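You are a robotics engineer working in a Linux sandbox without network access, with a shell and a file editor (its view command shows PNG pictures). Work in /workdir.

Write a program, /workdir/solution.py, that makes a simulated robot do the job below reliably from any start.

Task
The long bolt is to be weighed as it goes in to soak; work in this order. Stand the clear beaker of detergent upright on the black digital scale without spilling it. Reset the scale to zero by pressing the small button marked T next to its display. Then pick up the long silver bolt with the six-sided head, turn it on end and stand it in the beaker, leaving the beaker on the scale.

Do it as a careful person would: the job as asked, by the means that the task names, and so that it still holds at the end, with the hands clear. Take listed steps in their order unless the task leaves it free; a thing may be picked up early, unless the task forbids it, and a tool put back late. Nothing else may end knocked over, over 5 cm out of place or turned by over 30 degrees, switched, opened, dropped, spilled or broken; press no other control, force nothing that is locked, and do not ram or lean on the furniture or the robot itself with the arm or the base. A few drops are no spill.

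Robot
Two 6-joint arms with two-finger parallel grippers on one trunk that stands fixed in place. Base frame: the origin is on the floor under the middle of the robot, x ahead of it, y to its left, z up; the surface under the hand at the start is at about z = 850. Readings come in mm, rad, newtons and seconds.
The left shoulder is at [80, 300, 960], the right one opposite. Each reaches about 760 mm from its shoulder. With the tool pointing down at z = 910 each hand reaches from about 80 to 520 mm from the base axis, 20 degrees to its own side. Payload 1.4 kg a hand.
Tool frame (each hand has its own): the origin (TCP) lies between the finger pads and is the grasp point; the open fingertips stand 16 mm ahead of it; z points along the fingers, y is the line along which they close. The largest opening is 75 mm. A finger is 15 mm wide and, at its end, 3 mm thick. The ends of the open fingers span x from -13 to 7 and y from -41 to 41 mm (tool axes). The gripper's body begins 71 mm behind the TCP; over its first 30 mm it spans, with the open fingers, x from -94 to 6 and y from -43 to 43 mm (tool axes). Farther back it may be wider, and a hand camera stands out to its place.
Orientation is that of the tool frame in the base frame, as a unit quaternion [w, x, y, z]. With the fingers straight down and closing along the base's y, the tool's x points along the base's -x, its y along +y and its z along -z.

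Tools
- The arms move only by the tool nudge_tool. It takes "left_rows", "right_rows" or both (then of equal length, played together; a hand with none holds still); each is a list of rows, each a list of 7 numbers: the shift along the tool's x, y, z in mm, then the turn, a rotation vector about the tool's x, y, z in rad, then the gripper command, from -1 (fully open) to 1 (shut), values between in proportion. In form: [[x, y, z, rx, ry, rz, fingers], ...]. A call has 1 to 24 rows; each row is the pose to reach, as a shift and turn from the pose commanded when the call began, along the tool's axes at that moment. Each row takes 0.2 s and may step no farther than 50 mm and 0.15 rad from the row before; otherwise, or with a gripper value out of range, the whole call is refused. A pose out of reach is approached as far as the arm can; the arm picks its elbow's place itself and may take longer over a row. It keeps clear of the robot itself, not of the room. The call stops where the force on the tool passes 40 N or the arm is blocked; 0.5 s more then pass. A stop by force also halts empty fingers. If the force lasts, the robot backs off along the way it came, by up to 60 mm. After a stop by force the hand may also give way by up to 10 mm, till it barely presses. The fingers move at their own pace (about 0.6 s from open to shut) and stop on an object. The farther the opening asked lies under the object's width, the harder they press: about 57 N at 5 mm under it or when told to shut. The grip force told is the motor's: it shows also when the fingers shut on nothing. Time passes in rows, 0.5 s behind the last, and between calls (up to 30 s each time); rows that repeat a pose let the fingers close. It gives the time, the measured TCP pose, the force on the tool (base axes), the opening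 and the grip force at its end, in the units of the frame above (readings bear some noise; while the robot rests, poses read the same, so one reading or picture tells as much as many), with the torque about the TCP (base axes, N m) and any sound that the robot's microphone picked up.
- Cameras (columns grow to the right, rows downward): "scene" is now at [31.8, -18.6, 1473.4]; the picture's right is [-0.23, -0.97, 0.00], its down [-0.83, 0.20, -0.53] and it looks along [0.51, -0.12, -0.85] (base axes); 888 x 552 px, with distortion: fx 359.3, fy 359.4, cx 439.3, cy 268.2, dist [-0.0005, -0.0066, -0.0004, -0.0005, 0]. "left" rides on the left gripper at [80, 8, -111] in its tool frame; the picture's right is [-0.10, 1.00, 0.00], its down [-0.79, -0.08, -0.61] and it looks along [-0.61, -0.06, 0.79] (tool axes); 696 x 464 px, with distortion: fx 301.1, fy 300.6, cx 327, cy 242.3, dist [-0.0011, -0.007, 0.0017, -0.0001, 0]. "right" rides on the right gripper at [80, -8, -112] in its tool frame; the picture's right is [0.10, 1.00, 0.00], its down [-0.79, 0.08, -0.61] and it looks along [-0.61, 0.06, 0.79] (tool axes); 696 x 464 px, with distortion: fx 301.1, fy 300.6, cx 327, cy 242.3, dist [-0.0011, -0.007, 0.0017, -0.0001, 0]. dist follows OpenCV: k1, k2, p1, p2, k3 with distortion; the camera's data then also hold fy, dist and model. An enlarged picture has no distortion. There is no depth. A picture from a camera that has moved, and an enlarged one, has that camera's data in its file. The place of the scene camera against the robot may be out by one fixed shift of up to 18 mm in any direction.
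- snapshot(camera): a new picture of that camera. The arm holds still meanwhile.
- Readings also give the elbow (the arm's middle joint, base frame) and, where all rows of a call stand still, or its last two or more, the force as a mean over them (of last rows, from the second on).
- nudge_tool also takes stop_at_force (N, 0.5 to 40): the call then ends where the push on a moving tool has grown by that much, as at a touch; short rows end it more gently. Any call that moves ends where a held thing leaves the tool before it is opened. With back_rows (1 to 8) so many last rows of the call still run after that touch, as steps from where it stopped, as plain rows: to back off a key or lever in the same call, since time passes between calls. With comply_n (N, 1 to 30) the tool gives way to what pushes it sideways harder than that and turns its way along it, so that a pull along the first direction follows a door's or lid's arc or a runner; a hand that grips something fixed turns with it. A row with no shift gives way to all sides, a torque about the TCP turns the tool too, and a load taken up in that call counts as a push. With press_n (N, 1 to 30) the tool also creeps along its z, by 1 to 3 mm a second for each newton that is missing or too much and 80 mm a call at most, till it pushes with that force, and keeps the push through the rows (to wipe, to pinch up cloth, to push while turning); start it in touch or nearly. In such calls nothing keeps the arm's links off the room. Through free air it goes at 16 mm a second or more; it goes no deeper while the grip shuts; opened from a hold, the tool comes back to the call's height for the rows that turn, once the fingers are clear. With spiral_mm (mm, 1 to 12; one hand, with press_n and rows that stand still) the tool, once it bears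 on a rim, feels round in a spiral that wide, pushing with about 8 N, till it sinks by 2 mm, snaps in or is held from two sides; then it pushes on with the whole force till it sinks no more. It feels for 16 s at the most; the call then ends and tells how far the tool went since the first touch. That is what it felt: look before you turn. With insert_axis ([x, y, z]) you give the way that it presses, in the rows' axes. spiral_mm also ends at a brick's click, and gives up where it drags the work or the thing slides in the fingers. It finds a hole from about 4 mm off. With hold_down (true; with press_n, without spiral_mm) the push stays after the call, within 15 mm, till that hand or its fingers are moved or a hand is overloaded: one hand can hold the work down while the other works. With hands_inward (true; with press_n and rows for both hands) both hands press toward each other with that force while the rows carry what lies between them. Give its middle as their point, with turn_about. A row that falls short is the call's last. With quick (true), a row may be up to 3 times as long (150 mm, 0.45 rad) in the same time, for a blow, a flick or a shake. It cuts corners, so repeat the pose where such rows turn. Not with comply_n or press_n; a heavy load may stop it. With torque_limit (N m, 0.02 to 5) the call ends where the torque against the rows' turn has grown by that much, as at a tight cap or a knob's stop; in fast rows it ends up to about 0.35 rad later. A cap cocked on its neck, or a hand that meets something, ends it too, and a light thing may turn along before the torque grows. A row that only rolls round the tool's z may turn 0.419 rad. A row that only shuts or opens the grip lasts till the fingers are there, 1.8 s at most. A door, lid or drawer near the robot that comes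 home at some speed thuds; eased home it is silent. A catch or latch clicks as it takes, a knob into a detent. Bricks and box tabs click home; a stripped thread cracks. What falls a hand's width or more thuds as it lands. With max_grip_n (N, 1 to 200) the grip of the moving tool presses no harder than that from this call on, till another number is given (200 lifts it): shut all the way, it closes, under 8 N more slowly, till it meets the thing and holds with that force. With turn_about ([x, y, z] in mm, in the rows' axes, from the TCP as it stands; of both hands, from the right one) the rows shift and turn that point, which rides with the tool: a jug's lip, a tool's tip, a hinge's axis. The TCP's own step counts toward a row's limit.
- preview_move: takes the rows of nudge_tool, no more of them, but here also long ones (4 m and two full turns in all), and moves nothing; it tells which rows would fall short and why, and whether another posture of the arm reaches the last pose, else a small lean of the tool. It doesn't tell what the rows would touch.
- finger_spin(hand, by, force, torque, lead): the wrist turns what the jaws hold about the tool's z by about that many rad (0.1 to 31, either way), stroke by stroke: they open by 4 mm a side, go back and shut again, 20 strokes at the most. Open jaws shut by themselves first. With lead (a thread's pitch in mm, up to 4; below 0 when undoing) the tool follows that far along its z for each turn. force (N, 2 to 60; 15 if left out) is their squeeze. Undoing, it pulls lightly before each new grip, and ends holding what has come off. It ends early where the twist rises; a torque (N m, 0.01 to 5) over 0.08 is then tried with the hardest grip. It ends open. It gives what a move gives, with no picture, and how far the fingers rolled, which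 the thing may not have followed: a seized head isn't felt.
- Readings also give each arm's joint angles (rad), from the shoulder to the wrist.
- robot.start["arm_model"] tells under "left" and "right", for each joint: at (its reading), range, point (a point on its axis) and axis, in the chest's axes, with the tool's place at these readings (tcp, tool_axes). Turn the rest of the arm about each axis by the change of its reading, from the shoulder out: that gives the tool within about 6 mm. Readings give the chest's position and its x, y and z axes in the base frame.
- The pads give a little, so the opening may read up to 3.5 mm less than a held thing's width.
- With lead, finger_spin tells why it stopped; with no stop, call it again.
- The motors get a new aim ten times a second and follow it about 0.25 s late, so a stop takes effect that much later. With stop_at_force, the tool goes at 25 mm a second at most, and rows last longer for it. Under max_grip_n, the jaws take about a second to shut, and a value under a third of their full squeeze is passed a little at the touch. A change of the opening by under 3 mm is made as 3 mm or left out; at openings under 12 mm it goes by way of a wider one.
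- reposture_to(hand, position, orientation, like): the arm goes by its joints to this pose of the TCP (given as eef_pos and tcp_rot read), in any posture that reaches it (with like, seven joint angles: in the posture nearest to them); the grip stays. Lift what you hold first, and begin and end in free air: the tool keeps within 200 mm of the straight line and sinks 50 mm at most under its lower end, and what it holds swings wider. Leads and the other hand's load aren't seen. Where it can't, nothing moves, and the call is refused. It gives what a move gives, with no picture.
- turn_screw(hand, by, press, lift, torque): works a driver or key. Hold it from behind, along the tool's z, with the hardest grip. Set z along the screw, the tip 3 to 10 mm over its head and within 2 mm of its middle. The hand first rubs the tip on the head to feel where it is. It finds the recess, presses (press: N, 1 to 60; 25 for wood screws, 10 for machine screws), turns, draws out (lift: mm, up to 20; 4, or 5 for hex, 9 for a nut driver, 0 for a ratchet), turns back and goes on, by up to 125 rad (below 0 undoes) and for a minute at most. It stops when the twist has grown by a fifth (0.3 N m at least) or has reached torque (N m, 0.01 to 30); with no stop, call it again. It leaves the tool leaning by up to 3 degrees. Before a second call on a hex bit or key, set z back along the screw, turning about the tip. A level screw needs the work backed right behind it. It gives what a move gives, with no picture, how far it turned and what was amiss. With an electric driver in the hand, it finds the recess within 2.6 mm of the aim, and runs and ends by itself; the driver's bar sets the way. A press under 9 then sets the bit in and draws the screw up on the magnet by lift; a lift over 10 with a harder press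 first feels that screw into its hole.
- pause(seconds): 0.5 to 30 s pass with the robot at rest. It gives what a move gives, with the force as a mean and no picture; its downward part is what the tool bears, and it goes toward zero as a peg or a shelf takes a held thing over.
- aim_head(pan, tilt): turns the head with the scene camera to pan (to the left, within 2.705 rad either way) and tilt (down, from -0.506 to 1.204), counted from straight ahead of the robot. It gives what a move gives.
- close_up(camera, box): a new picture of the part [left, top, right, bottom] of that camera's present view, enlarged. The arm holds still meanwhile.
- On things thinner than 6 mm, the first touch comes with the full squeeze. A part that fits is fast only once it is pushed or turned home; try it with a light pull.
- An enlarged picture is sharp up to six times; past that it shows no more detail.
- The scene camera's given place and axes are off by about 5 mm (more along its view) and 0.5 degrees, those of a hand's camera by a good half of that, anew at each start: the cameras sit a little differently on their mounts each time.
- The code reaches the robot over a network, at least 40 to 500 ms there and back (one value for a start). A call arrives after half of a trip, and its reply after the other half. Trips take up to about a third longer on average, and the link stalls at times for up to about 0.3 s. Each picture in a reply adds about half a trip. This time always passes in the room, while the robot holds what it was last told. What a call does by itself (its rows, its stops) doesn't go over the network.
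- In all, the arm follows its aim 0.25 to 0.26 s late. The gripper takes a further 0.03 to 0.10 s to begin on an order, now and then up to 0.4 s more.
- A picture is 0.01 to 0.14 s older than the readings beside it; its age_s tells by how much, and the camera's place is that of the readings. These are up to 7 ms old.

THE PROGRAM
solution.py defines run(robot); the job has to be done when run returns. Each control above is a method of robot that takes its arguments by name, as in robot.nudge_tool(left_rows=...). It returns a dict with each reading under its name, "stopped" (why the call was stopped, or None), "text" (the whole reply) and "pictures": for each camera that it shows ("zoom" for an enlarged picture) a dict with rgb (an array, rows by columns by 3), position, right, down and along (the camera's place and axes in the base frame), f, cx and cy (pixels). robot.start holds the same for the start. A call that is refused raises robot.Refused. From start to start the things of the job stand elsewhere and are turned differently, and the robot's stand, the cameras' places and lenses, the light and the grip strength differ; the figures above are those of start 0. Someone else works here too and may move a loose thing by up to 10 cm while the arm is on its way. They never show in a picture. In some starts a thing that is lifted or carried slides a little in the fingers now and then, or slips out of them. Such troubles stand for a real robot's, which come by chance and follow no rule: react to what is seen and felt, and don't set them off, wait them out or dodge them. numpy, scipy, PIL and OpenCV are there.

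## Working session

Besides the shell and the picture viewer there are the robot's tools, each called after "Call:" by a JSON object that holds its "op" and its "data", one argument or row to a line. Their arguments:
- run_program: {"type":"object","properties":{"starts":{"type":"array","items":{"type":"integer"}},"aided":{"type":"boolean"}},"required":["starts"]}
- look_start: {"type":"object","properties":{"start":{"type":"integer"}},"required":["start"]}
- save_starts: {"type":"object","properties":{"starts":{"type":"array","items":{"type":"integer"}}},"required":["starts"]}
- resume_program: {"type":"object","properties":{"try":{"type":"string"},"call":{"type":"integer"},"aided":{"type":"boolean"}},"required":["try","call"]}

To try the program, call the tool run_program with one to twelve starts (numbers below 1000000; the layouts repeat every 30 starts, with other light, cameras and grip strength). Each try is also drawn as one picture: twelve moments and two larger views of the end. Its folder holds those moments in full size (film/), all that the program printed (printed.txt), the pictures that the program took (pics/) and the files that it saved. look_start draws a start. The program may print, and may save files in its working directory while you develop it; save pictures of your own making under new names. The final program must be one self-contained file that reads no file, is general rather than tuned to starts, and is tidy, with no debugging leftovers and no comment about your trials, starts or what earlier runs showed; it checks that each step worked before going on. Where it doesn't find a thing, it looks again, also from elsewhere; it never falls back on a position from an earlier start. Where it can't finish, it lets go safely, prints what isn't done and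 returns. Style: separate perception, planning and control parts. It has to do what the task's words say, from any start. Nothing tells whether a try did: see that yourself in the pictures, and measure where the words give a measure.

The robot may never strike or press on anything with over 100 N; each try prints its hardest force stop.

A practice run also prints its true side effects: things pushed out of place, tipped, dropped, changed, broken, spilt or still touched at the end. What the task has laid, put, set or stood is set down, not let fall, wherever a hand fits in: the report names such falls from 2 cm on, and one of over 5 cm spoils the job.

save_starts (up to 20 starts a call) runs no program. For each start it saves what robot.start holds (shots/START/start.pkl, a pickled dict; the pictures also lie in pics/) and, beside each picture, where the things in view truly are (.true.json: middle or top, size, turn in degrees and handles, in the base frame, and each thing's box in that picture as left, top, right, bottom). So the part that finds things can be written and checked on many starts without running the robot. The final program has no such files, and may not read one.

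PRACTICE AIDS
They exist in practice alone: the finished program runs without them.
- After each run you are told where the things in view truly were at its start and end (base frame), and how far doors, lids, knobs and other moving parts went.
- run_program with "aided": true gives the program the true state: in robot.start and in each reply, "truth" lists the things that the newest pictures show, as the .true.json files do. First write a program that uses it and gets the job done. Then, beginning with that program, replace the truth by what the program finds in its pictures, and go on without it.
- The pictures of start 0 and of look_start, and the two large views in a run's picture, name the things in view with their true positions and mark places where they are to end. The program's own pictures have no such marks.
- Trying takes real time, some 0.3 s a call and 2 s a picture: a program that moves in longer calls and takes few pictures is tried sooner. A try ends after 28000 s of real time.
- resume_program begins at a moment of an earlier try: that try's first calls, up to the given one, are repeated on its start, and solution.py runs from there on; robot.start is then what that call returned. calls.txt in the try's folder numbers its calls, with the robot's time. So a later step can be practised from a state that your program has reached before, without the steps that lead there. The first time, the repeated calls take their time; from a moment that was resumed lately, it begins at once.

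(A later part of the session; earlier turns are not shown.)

```bash
cd /workdir && ls && python dev/stat.py '012*' 2>&1 | tail -60
```

```text
dev
mk.sh
pics
runs
shots
solution.py
src
start0
view
start0 tilt 3 z [14, 34, 48, 37, 38, 37, 36, 36] (left p70 -15 -10) relay relay w6.8 l a20 b0 w7.2 neck15/26° ['press_tare#82'] cupshift0
start20 tilt 4 z [13, 36, 48, 38, 40, 34, 35, 31] (left p60 -5 0) l a20 b0 w7.0 l a14 b7 w7.0 neck15/18° ['press_tare#71'] cupshift0
start22 tilt 4 z [5, 28, 35, 36, 37, 38, 53, 37, 41, 25, 26, 31] (right p60 0 0) relay w6.9 r a20 b0 w7.3 neck18/21° ['press_tare#88'] cupshift0
start23 tilt 3 z [18, 29, 24, 40, 42, 38, 19, 36, 36, 39, 53, 39] (right p58 0 0) r a14 b-7 w6.9 neck18/15° ['press_tare#88'] cupshift0
start24 tilt 3 z [19, 41, 55, 44, 45, 45, 43, 43] (left p62 -5 0) r a20 b0 w7.0 neck23/22° ['press_tare#74'] cupshift0
start25 tilt 4 z [14, 36, 54, 40, 40, 40, 38] (left p70 -10 -10) relay w6.8 l a14 b0 w7.2 neck18/15° ['press_tare#80'] cupshift0
start26 tilt 4 z [5, 29, 39, 36, 37, 52, 45, 40, 35, 32, 29, 30, 32, 37] (right p62 0 0) r a-4 b-7 relay w6.8 l a14 b0 w6.8 neck19/16° ['press_tare#86'] cupshift0
start27 tilt 3 z [18, 35, 35, 51, 39, 40, 39, 41, 40, 32] (left p68 -21 -10) relay w6.9 r a14 b0 w7.2 neck21/16° ['press_tare#87'] cupshift0
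start28 tilt 3 z [5, 36, 53, 38, 41, 40, 40, 40] (right p60 0 0) r a2 b-7 w7.0 neck21/1° ['press_tare#85'] cupshift0
start29 tilt 4 z [4, 36, 56, 41, 39, 40] (right p58 0 0) r a14 b0 w7.0 neck19/14° ['press_tare#81'] cupshift0
```

```bash
cd /workdir && cat mk.sh && wc -l src/*.py && cat src/a_head.py src/f_job.py
```

```text
#!/bin/sh
cd /workdir
cat src/a_head.py src/b_percept.py src/c_kin.py src/d_plan.py src/e_arm.py src/f_job.py > solution.py
[ "$1" = final ] || cat dev/hook.py >> solution.py
python -c "import ast;ast.parse(open('solution.py').read())" && python -m pyflakes solution.py 2>/dev/null
  121 src/a_head.py
  502 src/b_percept.py
  134 src/c_kin.py
  201 src/d_plan.py
  261 src/e_arm.py
  242 src/f_job.py
 1461 total
"""Stand the beaker on the scale, tare the scale, then stand the long bolt in the beaker.

Lengths are in mm and angles in rad, in the robot's base frame unless said otherwise.
Parts: geometry, perception (pictures to places), planning (places to poses), control (arms,
cameras and the steps of the job).
"""
import itertools
from dataclasses import dataclass, replace

import cv2
import numpy as np
from scipy import ndimage
from scipy.optimize import least_squares
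from scipy.spatial import cKDTree
from scipy.spatial.transform import Rotation

# The bench and its studded mat.
BENCH = 850.0
WORK_AREA = (230.0, 900.0, -470.0, 480.0)       # x from, x to, y from, y to
STUD_PITCH = np.array([26.7, 27.0])
STUD_RADIUS = 10.1

# The beaker.
BEAKER_HEIGHT = 95.0
BEAKER_RADIUS = 34.0
BEAKER_FLOOR = 3.0
LIQUID_RADIUS = 34.0
LIQUID_SPAN = (1.5, 19.0)                       # above the beaker's foot

# The scale.
SCALE_HEIGHT = 18.0
SCALE_SPAN = np.array([[-128.0, -85.0], [92.0, 85.0]])      # depth and width from the pan's middle
DISPLAY_SIZE = np.array([60.0, 22.0])
BUTTON_ASIDE = 55.0                             # from the display's middle
BUTTON_RISE = 3.0
PAN_BEHIND = 104.0                              # from the display's middle
PAN_HALF = np.array([70.0, 73.0])               # depth, width

# The bolt.
BOLT_LENGTH = 124.0
BOLT_RADIUS = 4.0
BOLT_HEAD_RADIUS = 7.0
BOLT_HEAD_HEIGHT = 5.5
BOLT_AXIS_HEIGHT = 5.0

# The hand, in the tool frame.
FINGER_CORNERS = np.array([[5.0, 0.0, 16.0], [-4.0, 0.0, 16.0]])
FINGER_APEX = np.array([5.5, 40.1, 16.0])       # of the open finger, as the hand camera sees it
CAMERA_CORNERS = np.array([[101.0, 0.0, -133.0], [90.0, 0.0, -103.0]])
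HAND_HULL = np.array([*itertools.product((-94, -44, 6), (-43, 0, 43), (-71, -110)),
                      *itertools.product((-85, -44, 0), (-40, 40), (-170,)),
                      *itertools.product((55, 95), (-30, 30), (-105, -135))], float)
FULL_OPENING = 75.0

UP = np.array([0.0, 0.0, 1.0])


# ---------------------------------------------------------------------------------------------
# Geometry
# ---------------------------------------------------------------------------------------------

def norm(v):
    return float(np.linalg.norm(v))


def unit(v):
    return np.asarray(v, float) / norm(v)


def level(v):
    """The horizontal part of a vector."""
    return np.array([v[0], v[1], 0.0])


def at_height(point, z):
    return np.array([point[0], point[1], z])


def heading(angle):
    return np.array([np.cos(angle), np.sin(angle), 0.0])


def bearing(v):
    return float(np.arctan2(v[1], v[0]))


def wrap(angle):
    return (angle + np.pi) % (2 * np.pi) - np.pi


def turn(rotation_vector):
    return Rotation.from_rotvec(rotation_vector).as_matrix()


def rotvec(matrix):
    return Rotation.from_matrix(matrix).as_rotvec()


def attitude(yaw, pitch):
    """Tool axes with the fingers closing horizontally, raised by pitch from straight down."""
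    return turn([0, 0, yaw]) @ turn([0, np.pi - pitch, 0])


@dataclass
class Pose:
    pos: np.ndarray
    rot: np.ndarray

    def shifted(self, shift):
        return Pose(self.pos + shift, self.rot)

    def to_base(self, points):
        return self.pos + np.asarray(points) @ self.rot.T

    def to_local(self, points):
        return (np.asarray(points) - self.pos) @ self.rot

    def toward(self, other, share):
        swing = turn(share * rotvec(other.rot @ self.rot.T))
        return Pose(self.pos + share * (other.pos - self.pos), swing @ self.rot)



ROUNDS = 16


class Job:
    """Looks at how things stand, does the next missing step, and looks again."""

    def __init__(self, robot):
        self.head = Head(robot)
        self.arms = {side: Arm(robot, side) for side in ('left', 'right')}
        self.kins = {side: arm.kin for side, arm in self.arms.items()}
        self.uncalibrated = list(self.arms.values())
        self.scale = self.beaker = None
        self.placed = self.tared = self.done = False

    def missing(self):
        steps = [(self.placed, 'standing the beaker on the scale'), (self.tared, 'zeroing the scale'),
                 (self.done, 'standing the bolt in the beaker')]
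        return [name for finished, name in steps if not finished]

    def clear_hands(self):
        for arm in self.arms.values():
            if arm.pose.pos[2] < BENCH + 70:
                arm.shift(45 * UP)
            arm.opening = FULL_OPENING
            arm.park()

    def calibrate(self):
        self.head.calibrate()
        self.scale = self.head.locate_scale(self.scale)
        while self.uncalibrated:
            arm, scale = self.uncalibrated[0], self.scale
            arm.calibrate_camera()
            learnt = any(arm.calibrate_joints(scale, self.head.mat_heading, arm.outward * aside)
                         for aside in (0.0, -0.35, 0.35))
            arm.park()
            self.scale = self.head.locate_scale(scale)
            need(learnt and norm(self.scale.button - scale.button) < 5,
                 f'the {arm.side} hand could not take its bearings')
            self.uncalibrated.pop(0)

    def advance(self):
        self.clear_hands()
        if self.uncalibrated:
            self.calibrate()
        else:
            self.scale = self.head.locate_scale(self.scale)
        self.beaker = self.head.locate_beaker(self.scale)
        self.placed = self.scale.carries(self.beaker)
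        if not self.placed:
            self.tared = False
            self.move_beaker()
        elif not self.tared:
            self.press_tare()
        elif self.bolt_stands():
            self.done = True
        else:
            self.move_bolt()

    # --- The beaker

    def move_beaker(self):
        carry = need(plan_carry(self.kins, self.beaker, self.scale),
                     'no arm reaches both the beaker and the pan')
        arm = self.arms[carry.side]
        foot = self.close_in_on_beaker(arm, carry.pitch)
        try:
            arm.move(beaker_hold(arm.kin, foot, carry.pitch), step=8.0, within=4.0)
            arm.grip(0.0, force=25)
            need(abs(arm.width - 2 * BEAKER_RADIUS) < 6, 'the fingers missed the beaker')
            held = arm.pose.to_local(foot)
            try:
                self.carry_beaker(arm, held, carry.pitch,
                                  self.scale.pan_point(carry.depth, carry.width))
            except Trouble:
                if arm.width > BEAKER_RADIUS:
                    self.carry_beaker(arm, held, carry.pitch, foot)
                raise
        finally:
            arm.grip(FULL_OPENING)
            arm.shift(-(STAND_OFF + 10) * unit(level(arm.pose.rot[:, 2])) + 12 * UP)

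    @staticmethod
    def sight_beaker(arm, foot, freedom):
        return fit_beaker(arm.look(square(foot + 10 * UP, 70)), foot, freedom)

    def close_in_on_beaker(self, arm, pitch):
        """Line the open hand up before the beaker by sight. Tells where its foot stands."""
        arm.travel(beaker_lookout(arm.kin, self.beaker))
        foot = need(self.sight_beaker(arm, self.beaker, np.diag([30, 30, 12])),
                    'the beaker is no longer where it was')
        need(norm(foot - self.beaker) < 25, 'the beaker has been moved')
        for _ in range(4):
            arm.move(beaker_hold(arm.kin, foot, pitch, back=STAND_OFF), within=3.0)
            seen = need(self.sight_beaker(arm, foot, [20 * arm.pose.rot[:, 1], 12 * UP]),
                        'the beaker is no longer where it was')
            need(norm(seen - foot) < 16, 'the beaker has been moved')
            foot = at_height(seen, (seen[2] + foot[2]) / 2)
            if abs(arm.pose.to_local(foot + GRIP_HEIGHT * UP)[1]) < 2.0:
                break
        return foot

    def carry_beaker(self, arm, held, pitch, spot):
        """Take the beaker, whose foot is at held in the tool frame, to a spot and set it down.
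        Stage by stage, the hand camera checks where it sits in the fingers."""
        def pose_for(foot):
            rot = attitude(arm.kin.azimuth(foot), pitch)
            return Pose(foot - rot @ held, rot)

        height = self.scale.pan[2] + CARRY_HEIGHT
        start = at_height(arm.pose.to_base(held), height)
        stages = int(np.ceil(norm(level(spot - start)) / 90))
        for stage in np.linspace(start, at_height(spot, height), stages + 1):
            arm.move(pose_for(stage), step=12.0, within=6.0)
            need(arm.width > BEAKER_RADIUS, 'the beaker has left the fingers')
            seen = self.sight_beaker(arm, arm.pose.to_base(held), [24 * UP])
            if seen is not None and norm(arm.pose.to_local(seen) - held) > 5:
                held = arm.pose.to_local(seen) * [1, 0, 1]
                arm.settle(pose_for(stage), 6.0)
        arm.settle(pose_for(at_height(spot, height)), 4.0)
        arm.feel(pose_for(spot), early=14.0, ease=True)

    # --- The tare button

    def press_tare(self):
        side, pitch = need(plan_press(self.kins, self.scale, self.beaker),
                           'no arm reaches the tare button')
        arm, scale = self.arms[side], self.scale

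        def look_from(height):
            arm.move(button_touch(arm.kin, scale.button, pitch).shifted(height * UP), within=2.5)
            view = arm.look(square(scale.display + 25 * scale.right, 70))
            seen = need(find_scale(view, scale.display, free_height=True),
                        'the hand camera lost sight of the scale')
            return replace(seen, zero=reads_zero(view, seen))

        arm.grip(0.0, force=20)
        arm.travel(button_touch(arm.kin, scale.button, pitch).shifted(50 * UP))
        scale = look_from(50)
        for push in (14.0, 18.0, 22.0):
            scale = look_from(20)
            touch = button_touch(arm.kin, scale.button, pitch)
            arm.settle(touch.shifted(20 * UP), 2.5)
            arm.feel(touch, push=push)
            scale = look_from(50)
            if scale.zero:
                self.tared = True
                return
        raise Trouble('the scale does not read zero after the press')

    # --- The bolt

    def move_bolt(self):
        bolt = self.head.locate_bolt(self.scale)
        setting = (self.kins, bolt, self.scale, self.beaker)
        pinch = plan_neck_pinch(*setting, dearest=5.0)
        if pinch is None:
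            relay = plan_relay(*setting, self.head.bare_mat(bolt))
            if relay is not None:
                self.relay_bolt(bolt, *relay)
                return
            pinch = need(plan_neck_pinch(*setting, dearest=np.inf), 'no hand can take the bolt')
        arm = self.arms[pinch.side]
        bolt = self.take_bolt(pinch, bolt)
        try:
            self.insert_bolt(arm, pinch.held(bolt))
        except Trouble:
            if arm.width > BOLT_RADIUS / 2:
                self.lay_bolt(pinch, bolt)
            raise

    def take_bolt(self, pinch, bolt):
        """Pinch the bolt and lift it. Tells where it lay."""
        arm = self.arms[pinch.side]
        arm.travel(pinch.lookout(bolt))
        for _ in range(2):
            seen = need(track_bolt(arm.look(), bolt), 'the bolt is no longer where it was')
            need(norm(seen.middle - bolt.middle) < 20, 'the bolt has been moved')
            bolt, pose = seen, pinch.pose(seen)
            arm.opening = PINCH_OPENING
            arm.move(pose.shifted(22 * UP), within=3.0)
        need(bool(arm.feel(pose) < 8), 'the fingers landed on something')
        arm.grip(0.0)
        if not BOLT_RADIUS / 2 < arm.width < 2 * BOLT_HEAD_RADIUS + 1:
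            arm.grip(PINCH_OPENING)
            raise Trouble('the fingers missed the bolt')
        arm.move(pose.shifted(45 * UP), step=10.0)
        return bolt

    def lay_bolt(self, pinch, place):
        arm, pose = self.arms[pinch.side], pinch.pose(place)
        held = pinch.held(place)
        arm.travel(pose.shifted(30 * UP), floor=BENCH + 30, step=25.0, load=(held.head, held.tip))
        arm.feel(pose, ease=True)
        arm.grip(PINCH_OPENING)
        arm.shift(45 * UP)

    def relay_bolt(self, bolt, pinch, place):
        self.take_bolt(pinch, bolt)
        self.lay_bolt(pinch, place)

    def insert_bolt(self, arm, held):
        kin, load = arm.kin, (held.head, held.tip)
        insertion = need(plan_insertion(kin, held, self.beaker)[1], 'the beaker is out of reach')
        yaw = kin.azimuth(self.beaker)
        show = Pose(kin.outpost(yaw, 400, insertion.hover.pos[2]),
                    turn([0, 0, -0.35 * arm.outward]) @ insertion.hover.rot)
        arm.travel(show, floor=BENCH + 45, step=25.0, load=load)
        view = self.head.look(square(arm.pose.to_base(held.middle), 100))
        held = need(find_held_bolt(view, arm.pose, PINCH_POINT), 'the bolt is not seen in the hand')
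        need(norm(held.tip - PINCH_POINT) > BEAKER_HEIGHT - 8, 'the bolt is held too near its middle')
        insertion = need(plan_insertion(kin, held, self.beaker)[1], 'the bolt is held askew')
        arm.move(insertion.hover.shifted(8 * UP))
        arm.settle(insertion.hover, 5.0)
        way = unit(insertion.seated.pos - insertion.hover.pos)
        arm.move(insertion.seated.shifted(-22 * way), step=10.0)
        arm.feel(insertion.seated, way, early=14.0, ease=True)
        arm.grip(PINCH_OPENING)         # no wider, since the fingertips are at the beaker's mouth
        arm.move(arm.pose.shifted(55 * UP), step=10.0, within=10.0)
        arm.shift(-80 * heading(yaw) + 10 * UP, step=25.0)

    def bolt_stands(self):
        """Whether the scale feels the bolt and the camera sees it in the beaker."""
        return not self.scale.zero and bolt_in_beaker(
            self.head.look(square(self.beaker + 50 * UP, 100)), self.beaker)


def run(robot):
    job = Job(robot)
    for _ in range(ROUNDS):
        try:
            job.advance()
        except (Trouble, robot.Refused) as trouble:
            print(f'Looking again: {trouble}.')
        if job.done:
            return
    try:
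        job.clear_hands()
    except Trouble as trouble:
        print(f'The hands are not clear: {trouble}.')
    print('Not done: ' + ', '.join(job.missing()) + '.')
```

```bash
cd /workdir && ls runs | tail -15; cat dev/lg.sh; cat dev/hook.py; cat src/e_arm.py
```

```text
011_start16
011_start17
011_start18
011_start4
011_start8
012_start0
012_start20
012_start22
012_start23
012_start24
012_start25
012_start26
012_start27
012_start28
012_start29
#!/bin/sh
# usage: lg.sh run from to
awk -v a=$2 -v b=$3 '{ if (match($0,/^   [#v][0-9]+/)) n=substr($0,5,RLENGTH-4)+0; if (n>=a && n<=b) print }' /workdir/runs/$1/log.txt | grep -v "<park" | sed 's/ F \[[^]]*\]//; s/shift<feel/feel/; s/<move_b[a-z]*//; s/settle<move/settle/' | awk '/TRUTH/{printf "%s", " |T" substr($0,12); next} /^ =/{printf "%s",$0; next} {printf "\n%s",$0}' | sed 's/  */ /g; s/yaw/y/g'; echo


# ---- development hooks
import pickle, time, traceback
np.set_printoptions(precision=1, suppress=True, linewidth=220)
LOG = []
def log(*a):
    LOG.append(' '.join(str(x) for x in a))
SHORT = {'cup of bath detergent': 'cup', 'long hex bolt': 'bolt', 'small digital scale': 'scale'}
class Spy:
    def __init__(self, robot):
        self._r = robot; self.start = robot.start; self.Refused = robot.Refused; self.truth = {}; self.n = 0; self.t = 0
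        self._take(robot.start)
    def _take(self, r):
        for t in r.get('truth') or []:
            old = self.truth.get(t['name'])
            if t['name'] in SHORT and (old is None or old['centre'] != t['centre'] or old.get('tilt') != t.get('tilt')):
                log('      TRUTH', SHORT[t['name']], t['centre'], 'yaw', t.get('yaw'), 'tilt', t.get('tilt'), t.get('foot_top_z'))
            self.truth[t['name']] = t
        self.t = r.get('time', self.t)
    def __getattr__(self, name):
        def call(**k):
            r = getattr(self._r, name)(**k); self.n += 1
            if name == 'nudge_tool':
                s = 'left' if 'left_rows' in k else 'right'
                extra = [l for l in r['text'].split('\n') if l.strip() and not l.startswith(('left', 'right', 'time', 'chest', 'head'))]
                a = ARMS[s]; w, x, y, z = r[s + '_tcp_rot']; p = a.kin.actual(Pose(np.array(r[s + '_eef_pos'], float), Rotation.from_quat([x, y, z, w]).as_matrix()))
                who = [f.name for f in traceback.extract_stack()[::-1][2:7] if f.name not in ('wrapped', 'advance', 'run', '_run')][:3]
                log(f"   #{self.n} {r['time']} {s[0]} {len(k[s + '_rows'])}r", p.pos, f"p{np.degrees(np.arccos(-p.rot[2, 2])):.0f}", 'F', np.array(r[s + '_force']), 'w', r[s + '_width'], r[s + '_grip_force'], '<'.join(who), r['stopped'] or '', extra or '')
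            self._take(r)
            return r
        return call
SPY = None; ARMS = {}
def _dump(kind, v, arm=None):
    tag = TAG[0] or [f.name for f in traceback.extract_stack()[::-1][2:6] if f.name not in ('attempt', '_search', 'wrapped', '<genexpr>')][0]
    d = dict(kind=kind, rgb=v.rgb.astype(np.uint8), pos=v.pose.pos, rot=v.pose.rot, focal=v.focal, centre=v.centre, dist=v.dist, truth=dict(SPY.truth), tag=tag,
             arms={s: (a.pose.pos, a.pose.rot, a.width) for s, a in ARMS.items()})
    if arm: d.update(tcp=arm.pose.pos, tool=arm.pose.rot)
    log(f'   v{SPY.n:03d}', kind, tag)
    if DUMP: pickle.dump(d, open(f'v{SPY.n:03d}.pkl', 'wb'))
TAG = ['']; DUMP = True
_al, _hl, _ai = Arm.look, Head.look, Arm.__init__
def _alook(self, *a, **k):
    v = _al(self, *a, **k); _dump(self.side, v, self); return v
def _hlook(self, *a, **k):
    v = _hl(self, *a, **k); _dump('scene', v); return v
def _ainit(self, robot, side):
    _ai(self, robot, side); ARMS[side] = self
Arm.look, Head.look, Arm.__init__ = _alook, _hlook, _ainit
def _show(x):
    if isinstance(x, Scale): return f'Scale(btn {x.button} zero {x.zero})'
    if isinstance(x, Bolt): return f'Bolt(mid {x.middle} yaw {np.degrees(bearing(x.axis)):.0f} len {norm(x.tip - x.head):.0f} axis {x.axis * 100})'
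    if isinstance(x, Pinch): return f'Pinch({x.side} at {x.along} s{x.sense} a{np.degrees(x.slant):.0f} b{np.degrees(x.cant):.0f})'
    if isinstance(x, Carry): return f'Carry({x.side} p{np.degrees(x.pitch):.0f} {x.depth:.0f} {x.width:.0f})'
    if isinstance(x, tuple): return '(' + ', '.join(map(_show, x)) + ')'
    if isinstance(x, np.ndarray) and x.shape == (3, 3): return f'rot{np.degrees(rotvec(x))}'
    if isinstance(x, float): return f'{x:.2f}'
    return str(x)
def _watch(name):
    f = globals()[name]
    def wrapped(*a, **k):
        r = f(*a, **k); log(' =', name, _show(r)); return r
    globals()[name] = wrapped
for _n in ('find_mount_error', 'level_camera', 'find_scale', 'reads_zero', 'fit_beaker', 'fit_bolt', 'track_bolt', 'plan_carry', 'plan_press', 'plan_neck_pinch', 'plan_relay', 'find_held_bolt', 'bolt_in_beaker'):
    if _n in globals(): _watch(_n)
_print = print
def print(*a):
    log('PRINT', *a); _print(f'[{SPY.t}]', *a)
_run = run
def run(robot):
    global SPY
    SPY = Spy(robot)
    try:
        _run(SPY)
        _print('end', SPY.t, SPY.n)
    finally:
        for s, a in ARMS.items(): log(s, 'bend', np.degrees(a.kin.bend), 'trim', a.kin.trim, 'mount', a.mount_error)
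        open('log.txt', 'w').write('\n'.join(LOG) + '\n')


# ---------------------------------------------------------------------------------------------
# Control
# ---------------------------------------------------------------------------------------------

class Trouble(Exception):
    """A step did not go as planned; the job looks again and carries on from what it sees."""


def need(thing, complaint):
    if thing is None or (isinstance(thing, (bool, np.bool_)) and not thing):
        raise Trouble(complaint)
    return thing


def zoom_box(view, points):
    """The part of a view, in its own proportions and at most six times smaller, round points."""
    pixels = np.clip(view.project(np.asarray(points)), 0, view.size)
    low, high = pixels.min(0), pixels.max(0)
    extent = view.size * np.clip(((high - low) / view.size).max(), 1 / 6, 1)
    corner = np.clip((low + high - extent) / 2, 0, view.size - extent)
    return [int(value) for value in (*corner, *(corner + extent))]


def square(middle, half):
    return middle + np.array([[1, 1, 0], [1, -1, 0], [-1, 1, 0], [-1, -1, 0]]) * half


class Arm:
    """One arm with its hand camera. Its joints are soft, so it is steered by its readings."""

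    CREEP = 4.0

    def __init__(self, robot, side):
        self.robot, self.side = robot, side
        self.outward = 1 if side == 'left' else -1
        self.kin = Kinematics(robot.start['arm_model'][side], np.array(robot.start['chest position']))
        self.opening = FULL_OPENING
        self.mount_error = np.zeros(3)
        self._read(robot.start)
        self.lens = View.of(robot.start['pictures'][side])
        self.mount = Pose(self.reading.to_local(self.lens.pose.pos),
                          self.reading.rot.T @ self.lens.pose.rot)

    def _read(self, reply):
        w, x, y, z = reply[self.side + '_tcp_rot']
        self.reading = Pose(np.array(reply[self.side + '_eef_pos'], float),
                            Rotation.from_quat([x, y, z, w]).as_matrix())
        self.width = reply[self.side + '_width']
        self.clicked = 'click' in reply.get('text', '')

    @property
    def pose(self):
        return self.kin.actual(self.reading)

    def follow(self, path, **options):
        """Move the aim as a path leads on from the present pose."""
        start, *aims = [self.kin.reading(pose) for pose in (self.pose, *path)]
        fingers = 1 - 2 * self.opening / FULL_OPENING
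        for leg in np.array_split(aims, (len(aims) + 15) // 16):
            rows = [[*map(float, start.to_local(aim.pos)),
                     *map(float, rotvec(start.rot.T @ aim.rot)), fingers] for aim in leg]
            try:
                reply = self.robot.nudge_tool(**{self.side + '_rows': rows}, **options)
            except self.robot.Refused as refusal:
                raise Trouble(f'a move of the {self.side} arm was refused: {refusal}') from None
            self._read(reply)
            if reply['stopped']:
                raise Trouble(reply['stopped'])
            start = leg[-1]

    def shift(self, shift, step=15.0):
        self.follow(straight_path(self.pose, self.pose.shifted(shift), step))

    def move(self, goal, step=25.0, within=None):
        """Go straight to a pose; with within, correct until the readings are that close to it."""
        need(self.kin.slack(goal) > -0.06, f'a pose is out of reach of the {self.side} arm')
        self.follow(straight_path(self.pose, goal, step))
        if within:
            self.settle(goal, within)

    def settle(self, goal, within):
        for _ in range(6):
            if norm(goal.pos - self.pose.pos) < within:
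                break
            self.follow(straight_path(self.pose, goal, 10.0))

    def travel(self, goal, floor=BENCH + 135, step=40.0, load=()):
        """Go to a pose far off, over the top of everything on the bench."""
        need(self.kin.slack(goal) > -0.06, f'a pose is out of reach of the {self.side} arm')
        self.follow(arched_path(self.kin, self.pose, goal, floor, step, load))
        self.settle(goal, 6.0)

    def feel(self, goal, way=-UP, early=8.0, push=6.0, ease=False):
        """Creep on until something clicks or the hand stalls, push behind its aim, as is expected
        from early before goal on. With ease, take the push off again. Tells how far short of goal
        it ended."""
        lag, self.clicked = 0.0, False
        for _ in range(40):
            before = self.pose.pos
            ahead = (goal.pos - before) @ way
            if ahead < -16:
                break
            if self.clicked or lag > (push if ahead < early else 20):
                if ease:
                    self.shift(-0.8 * lag * way)
                return ahead
            self.shift(self.CREEP * way + 0.5 * (goal.pos - before - ahead * way))
            moved = (self.pose.pos - before) @ way
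            lag = lag + self.CREEP - moved if moved < 0.45 * self.CREEP else 0.0
        raise Trouble(f'the {self.side} hand met nothing where it should have')

    def park(self):
        yaw = self.outward * 0.35
        goal = Pose(self.kin.outpost(yaw, 340, BENCH + 300), attitude(yaw, 1.5))
        if norm(goal.pos - self.pose.pos) > 40:
            self.travel(goal)

    def grip(self, opening, force=200):
        self.opening = opening
        self.follow([self.pose] * 2, max_grip_n=force)

    def _placed(self, camera):
        """The pose that the hand camera really has when it is said to be at camera."""
        return Pose(self.pose.to_base(self.reading.to_local(camera.pos) + self.mount_error),
                    self.pose.rot @ self.reading.rot.T @ camera.rot)

    def look(self, points=None):
        """A picture of the hand camera, enlarged round points if they are given."""
        if points is None:
            picture = self.robot.snapshot(camera=self.side)['pictures'][self.side]
        else:
            camera = Pose(self.reading.to_base(self.mount.pos), self.reading.rot @ self.mount.rot)
            box = zoom_box(replace(self.lens, pose=self._placed(camera)), points)
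            picture = self.robot.close_up(camera=self.side, box=box)['pictures']['zoom']
        view = View.of(picture)
        return replace(view, pose=self._placed(view.pose))

    def calibrate_camera(self):
        """With the hand parked, its open fingertips show against the wall."""
        view = self.look(self.pose.to_base([[5, 55, 30], [5, -55, 30], [-15, 55, 0], [-15, -55, 0]]))
        error = find_mount_error(view, self.pose)
        if error is not None:
            self.mount_error += error

    def calibrate_joints(self, scale, mat_heading, aside):
        """Face the scale and learn from the mat and the display where the hand really is."""
        post = self.kin.outpost(self.kin.azimuth(scale.display) + aside, 425, BENCH + 155)
        yaw = bearing(scale.display - post)
        self.travel(Pose(post, attitude(yaw, 0.35)))
        view = self.look()
        levelling = level_camera(view, view.pose.pos + 140 * heading(yaw), 170, mat_heading,
                                 np.radians(7.5), 14)
        if levelling is None:
            return False
        swing, rise = levelling
        tcp = view.pose.pos + rise * UP + swing @ (self.pose.pos - view.pose.pos)
        self.kin.calibrate(self.reading, Pose(tcp, swing @ self.pose.rot))
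        seen = find_scale(self.look(square(scale.display, 110)), scale.display)
        if seen is None or norm(seen.button - scale.button) > 55:
            return False
        self.kin.trim += level(scale.button - seen.button)
        return True


class Head:
    """The scene camera. Where it does not find a thing, it turns and looks again."""

    AIMS = [(0.0, 0.9), (0.4, 0.95), (-0.4, 0.95), (0.0, 1.15), (0.0, 0.65)]

    def __init__(self, robot):
        self.robot = robot
        self.skew, self.rise = np.eye(3), 0.0
        self.aimed = self.lens = self.mat_heading = None

    def _placed(self, view):
        return replace(view, pose=Pose(view.pose.pos + self.rise * UP, view.pose.rot @ self.skew))

    def aim(self, pan, tilt):
        if self.aimed != (pan, tilt):
            self.robot.aim_head(pan=pan, tilt=tilt)
            self.aimed = (pan, tilt)
            self.lens = View.of(self.robot.snapshot(camera='scene')['pictures']['scene'])

    def look(self, points):
        box = zoom_box(self._placed(self.lens), points)
        return self._placed(View.of(self.robot.close_up(camera='scene', box=box)['pictures']['zoom']))

    def overview(self):
        x0, x1, y0, y1 = WORK_AREA
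        return self.look(list(itertools.product((x0 + 40, x1), (y0 + 40, y1 - 40), (BENCH,))))

    def _search(self, attempt, name):
        for aim in self.AIMS:
            self.aim(*aim)
            found = attempt()
            if found is not None:
                return found
        raise Trouble(f'{name} is not to be seen')

    def calibrate(self):
        def attempt():
            middle = np.array([500.0, 0.0, BENCH])
            view = self.look(square(middle, 150))
            self.mat_heading = find_mat_heading(view, middle)
            if self.mat_heading is None:
                return None
            levelling = level_camera(view, middle, 160, self.mat_heading, np.radians(2), 30)
            return levelling and (view.pose.rot, *levelling)

        axes, swing, rise = self._search(attempt, 'the mat')
        self.skew, self.rise = self.skew @ axes.T @ swing @ axes, self.rise + rise

    def see_scale(self, display):
        """The scale near where it was, and whether it reads zero."""
        view = self.look(square(display, 95))
        scale = find_scale(view, display)
        return scale and replace(scale, zero=reads_zero(view, scale))

    def locate_scale(self, before=None):
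        def attempt():
            scale = before and self.see_scale(before.display)
            if scale is None:
                rough = [display for display, _ in display_outlines(
                    Patch.of_work_area(self.overview(), BENCH + SCALE_HEIGHT, 0.8))]
                scale = next(filter(None, map(self.see_scale, rough[:5])), None)
            return scale

        return self._search(attempt, 'the scale')

    def locate_beaker(self, scale):
        def attempt():
            overview = self.overview()
            for foot in search_beakers(overview):
                foot = scale.supported(overview, foot)
                foot = fit_beaker(self.look(square(foot + 20 * UP, 85)), foot, 24 * np.eye(3)[:2])
                if foot is not None:
                    return foot
            return None

        return self._search(attempt, 'the beaker')

    def locate_bolt(self, scale):
        def attempt():
            overview = self.overview()
            patch = Patch.of_work_area(overview, BENCH + BOLT_AXIS_HEIGHT, 1.5)
            for middle, axis in search_bolts(patch):
                middle = scale.supported(overview, middle)
                bolt = fit_bolt(self.look(square(middle, 100)), middle, axis)
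                if bolt is not None:
                    return bolt
            return None

        return self._search(attempt, 'the bolt')

    def bare_mat(self, bolt):
        """Points of the mat that are free but for the bolt, ready for distance queries."""
        view = self.look(square(np.array([420.0, 0.0, BENCH]), [170, 370, 0]))
        studs = view.on_level(find_studs(view, [420.0, 0.0], [170, 400]), BENCH)
        return cKDTree(np.vstack([studs, np.linspace(bolt.head, bolt.tip, 6)]))
```

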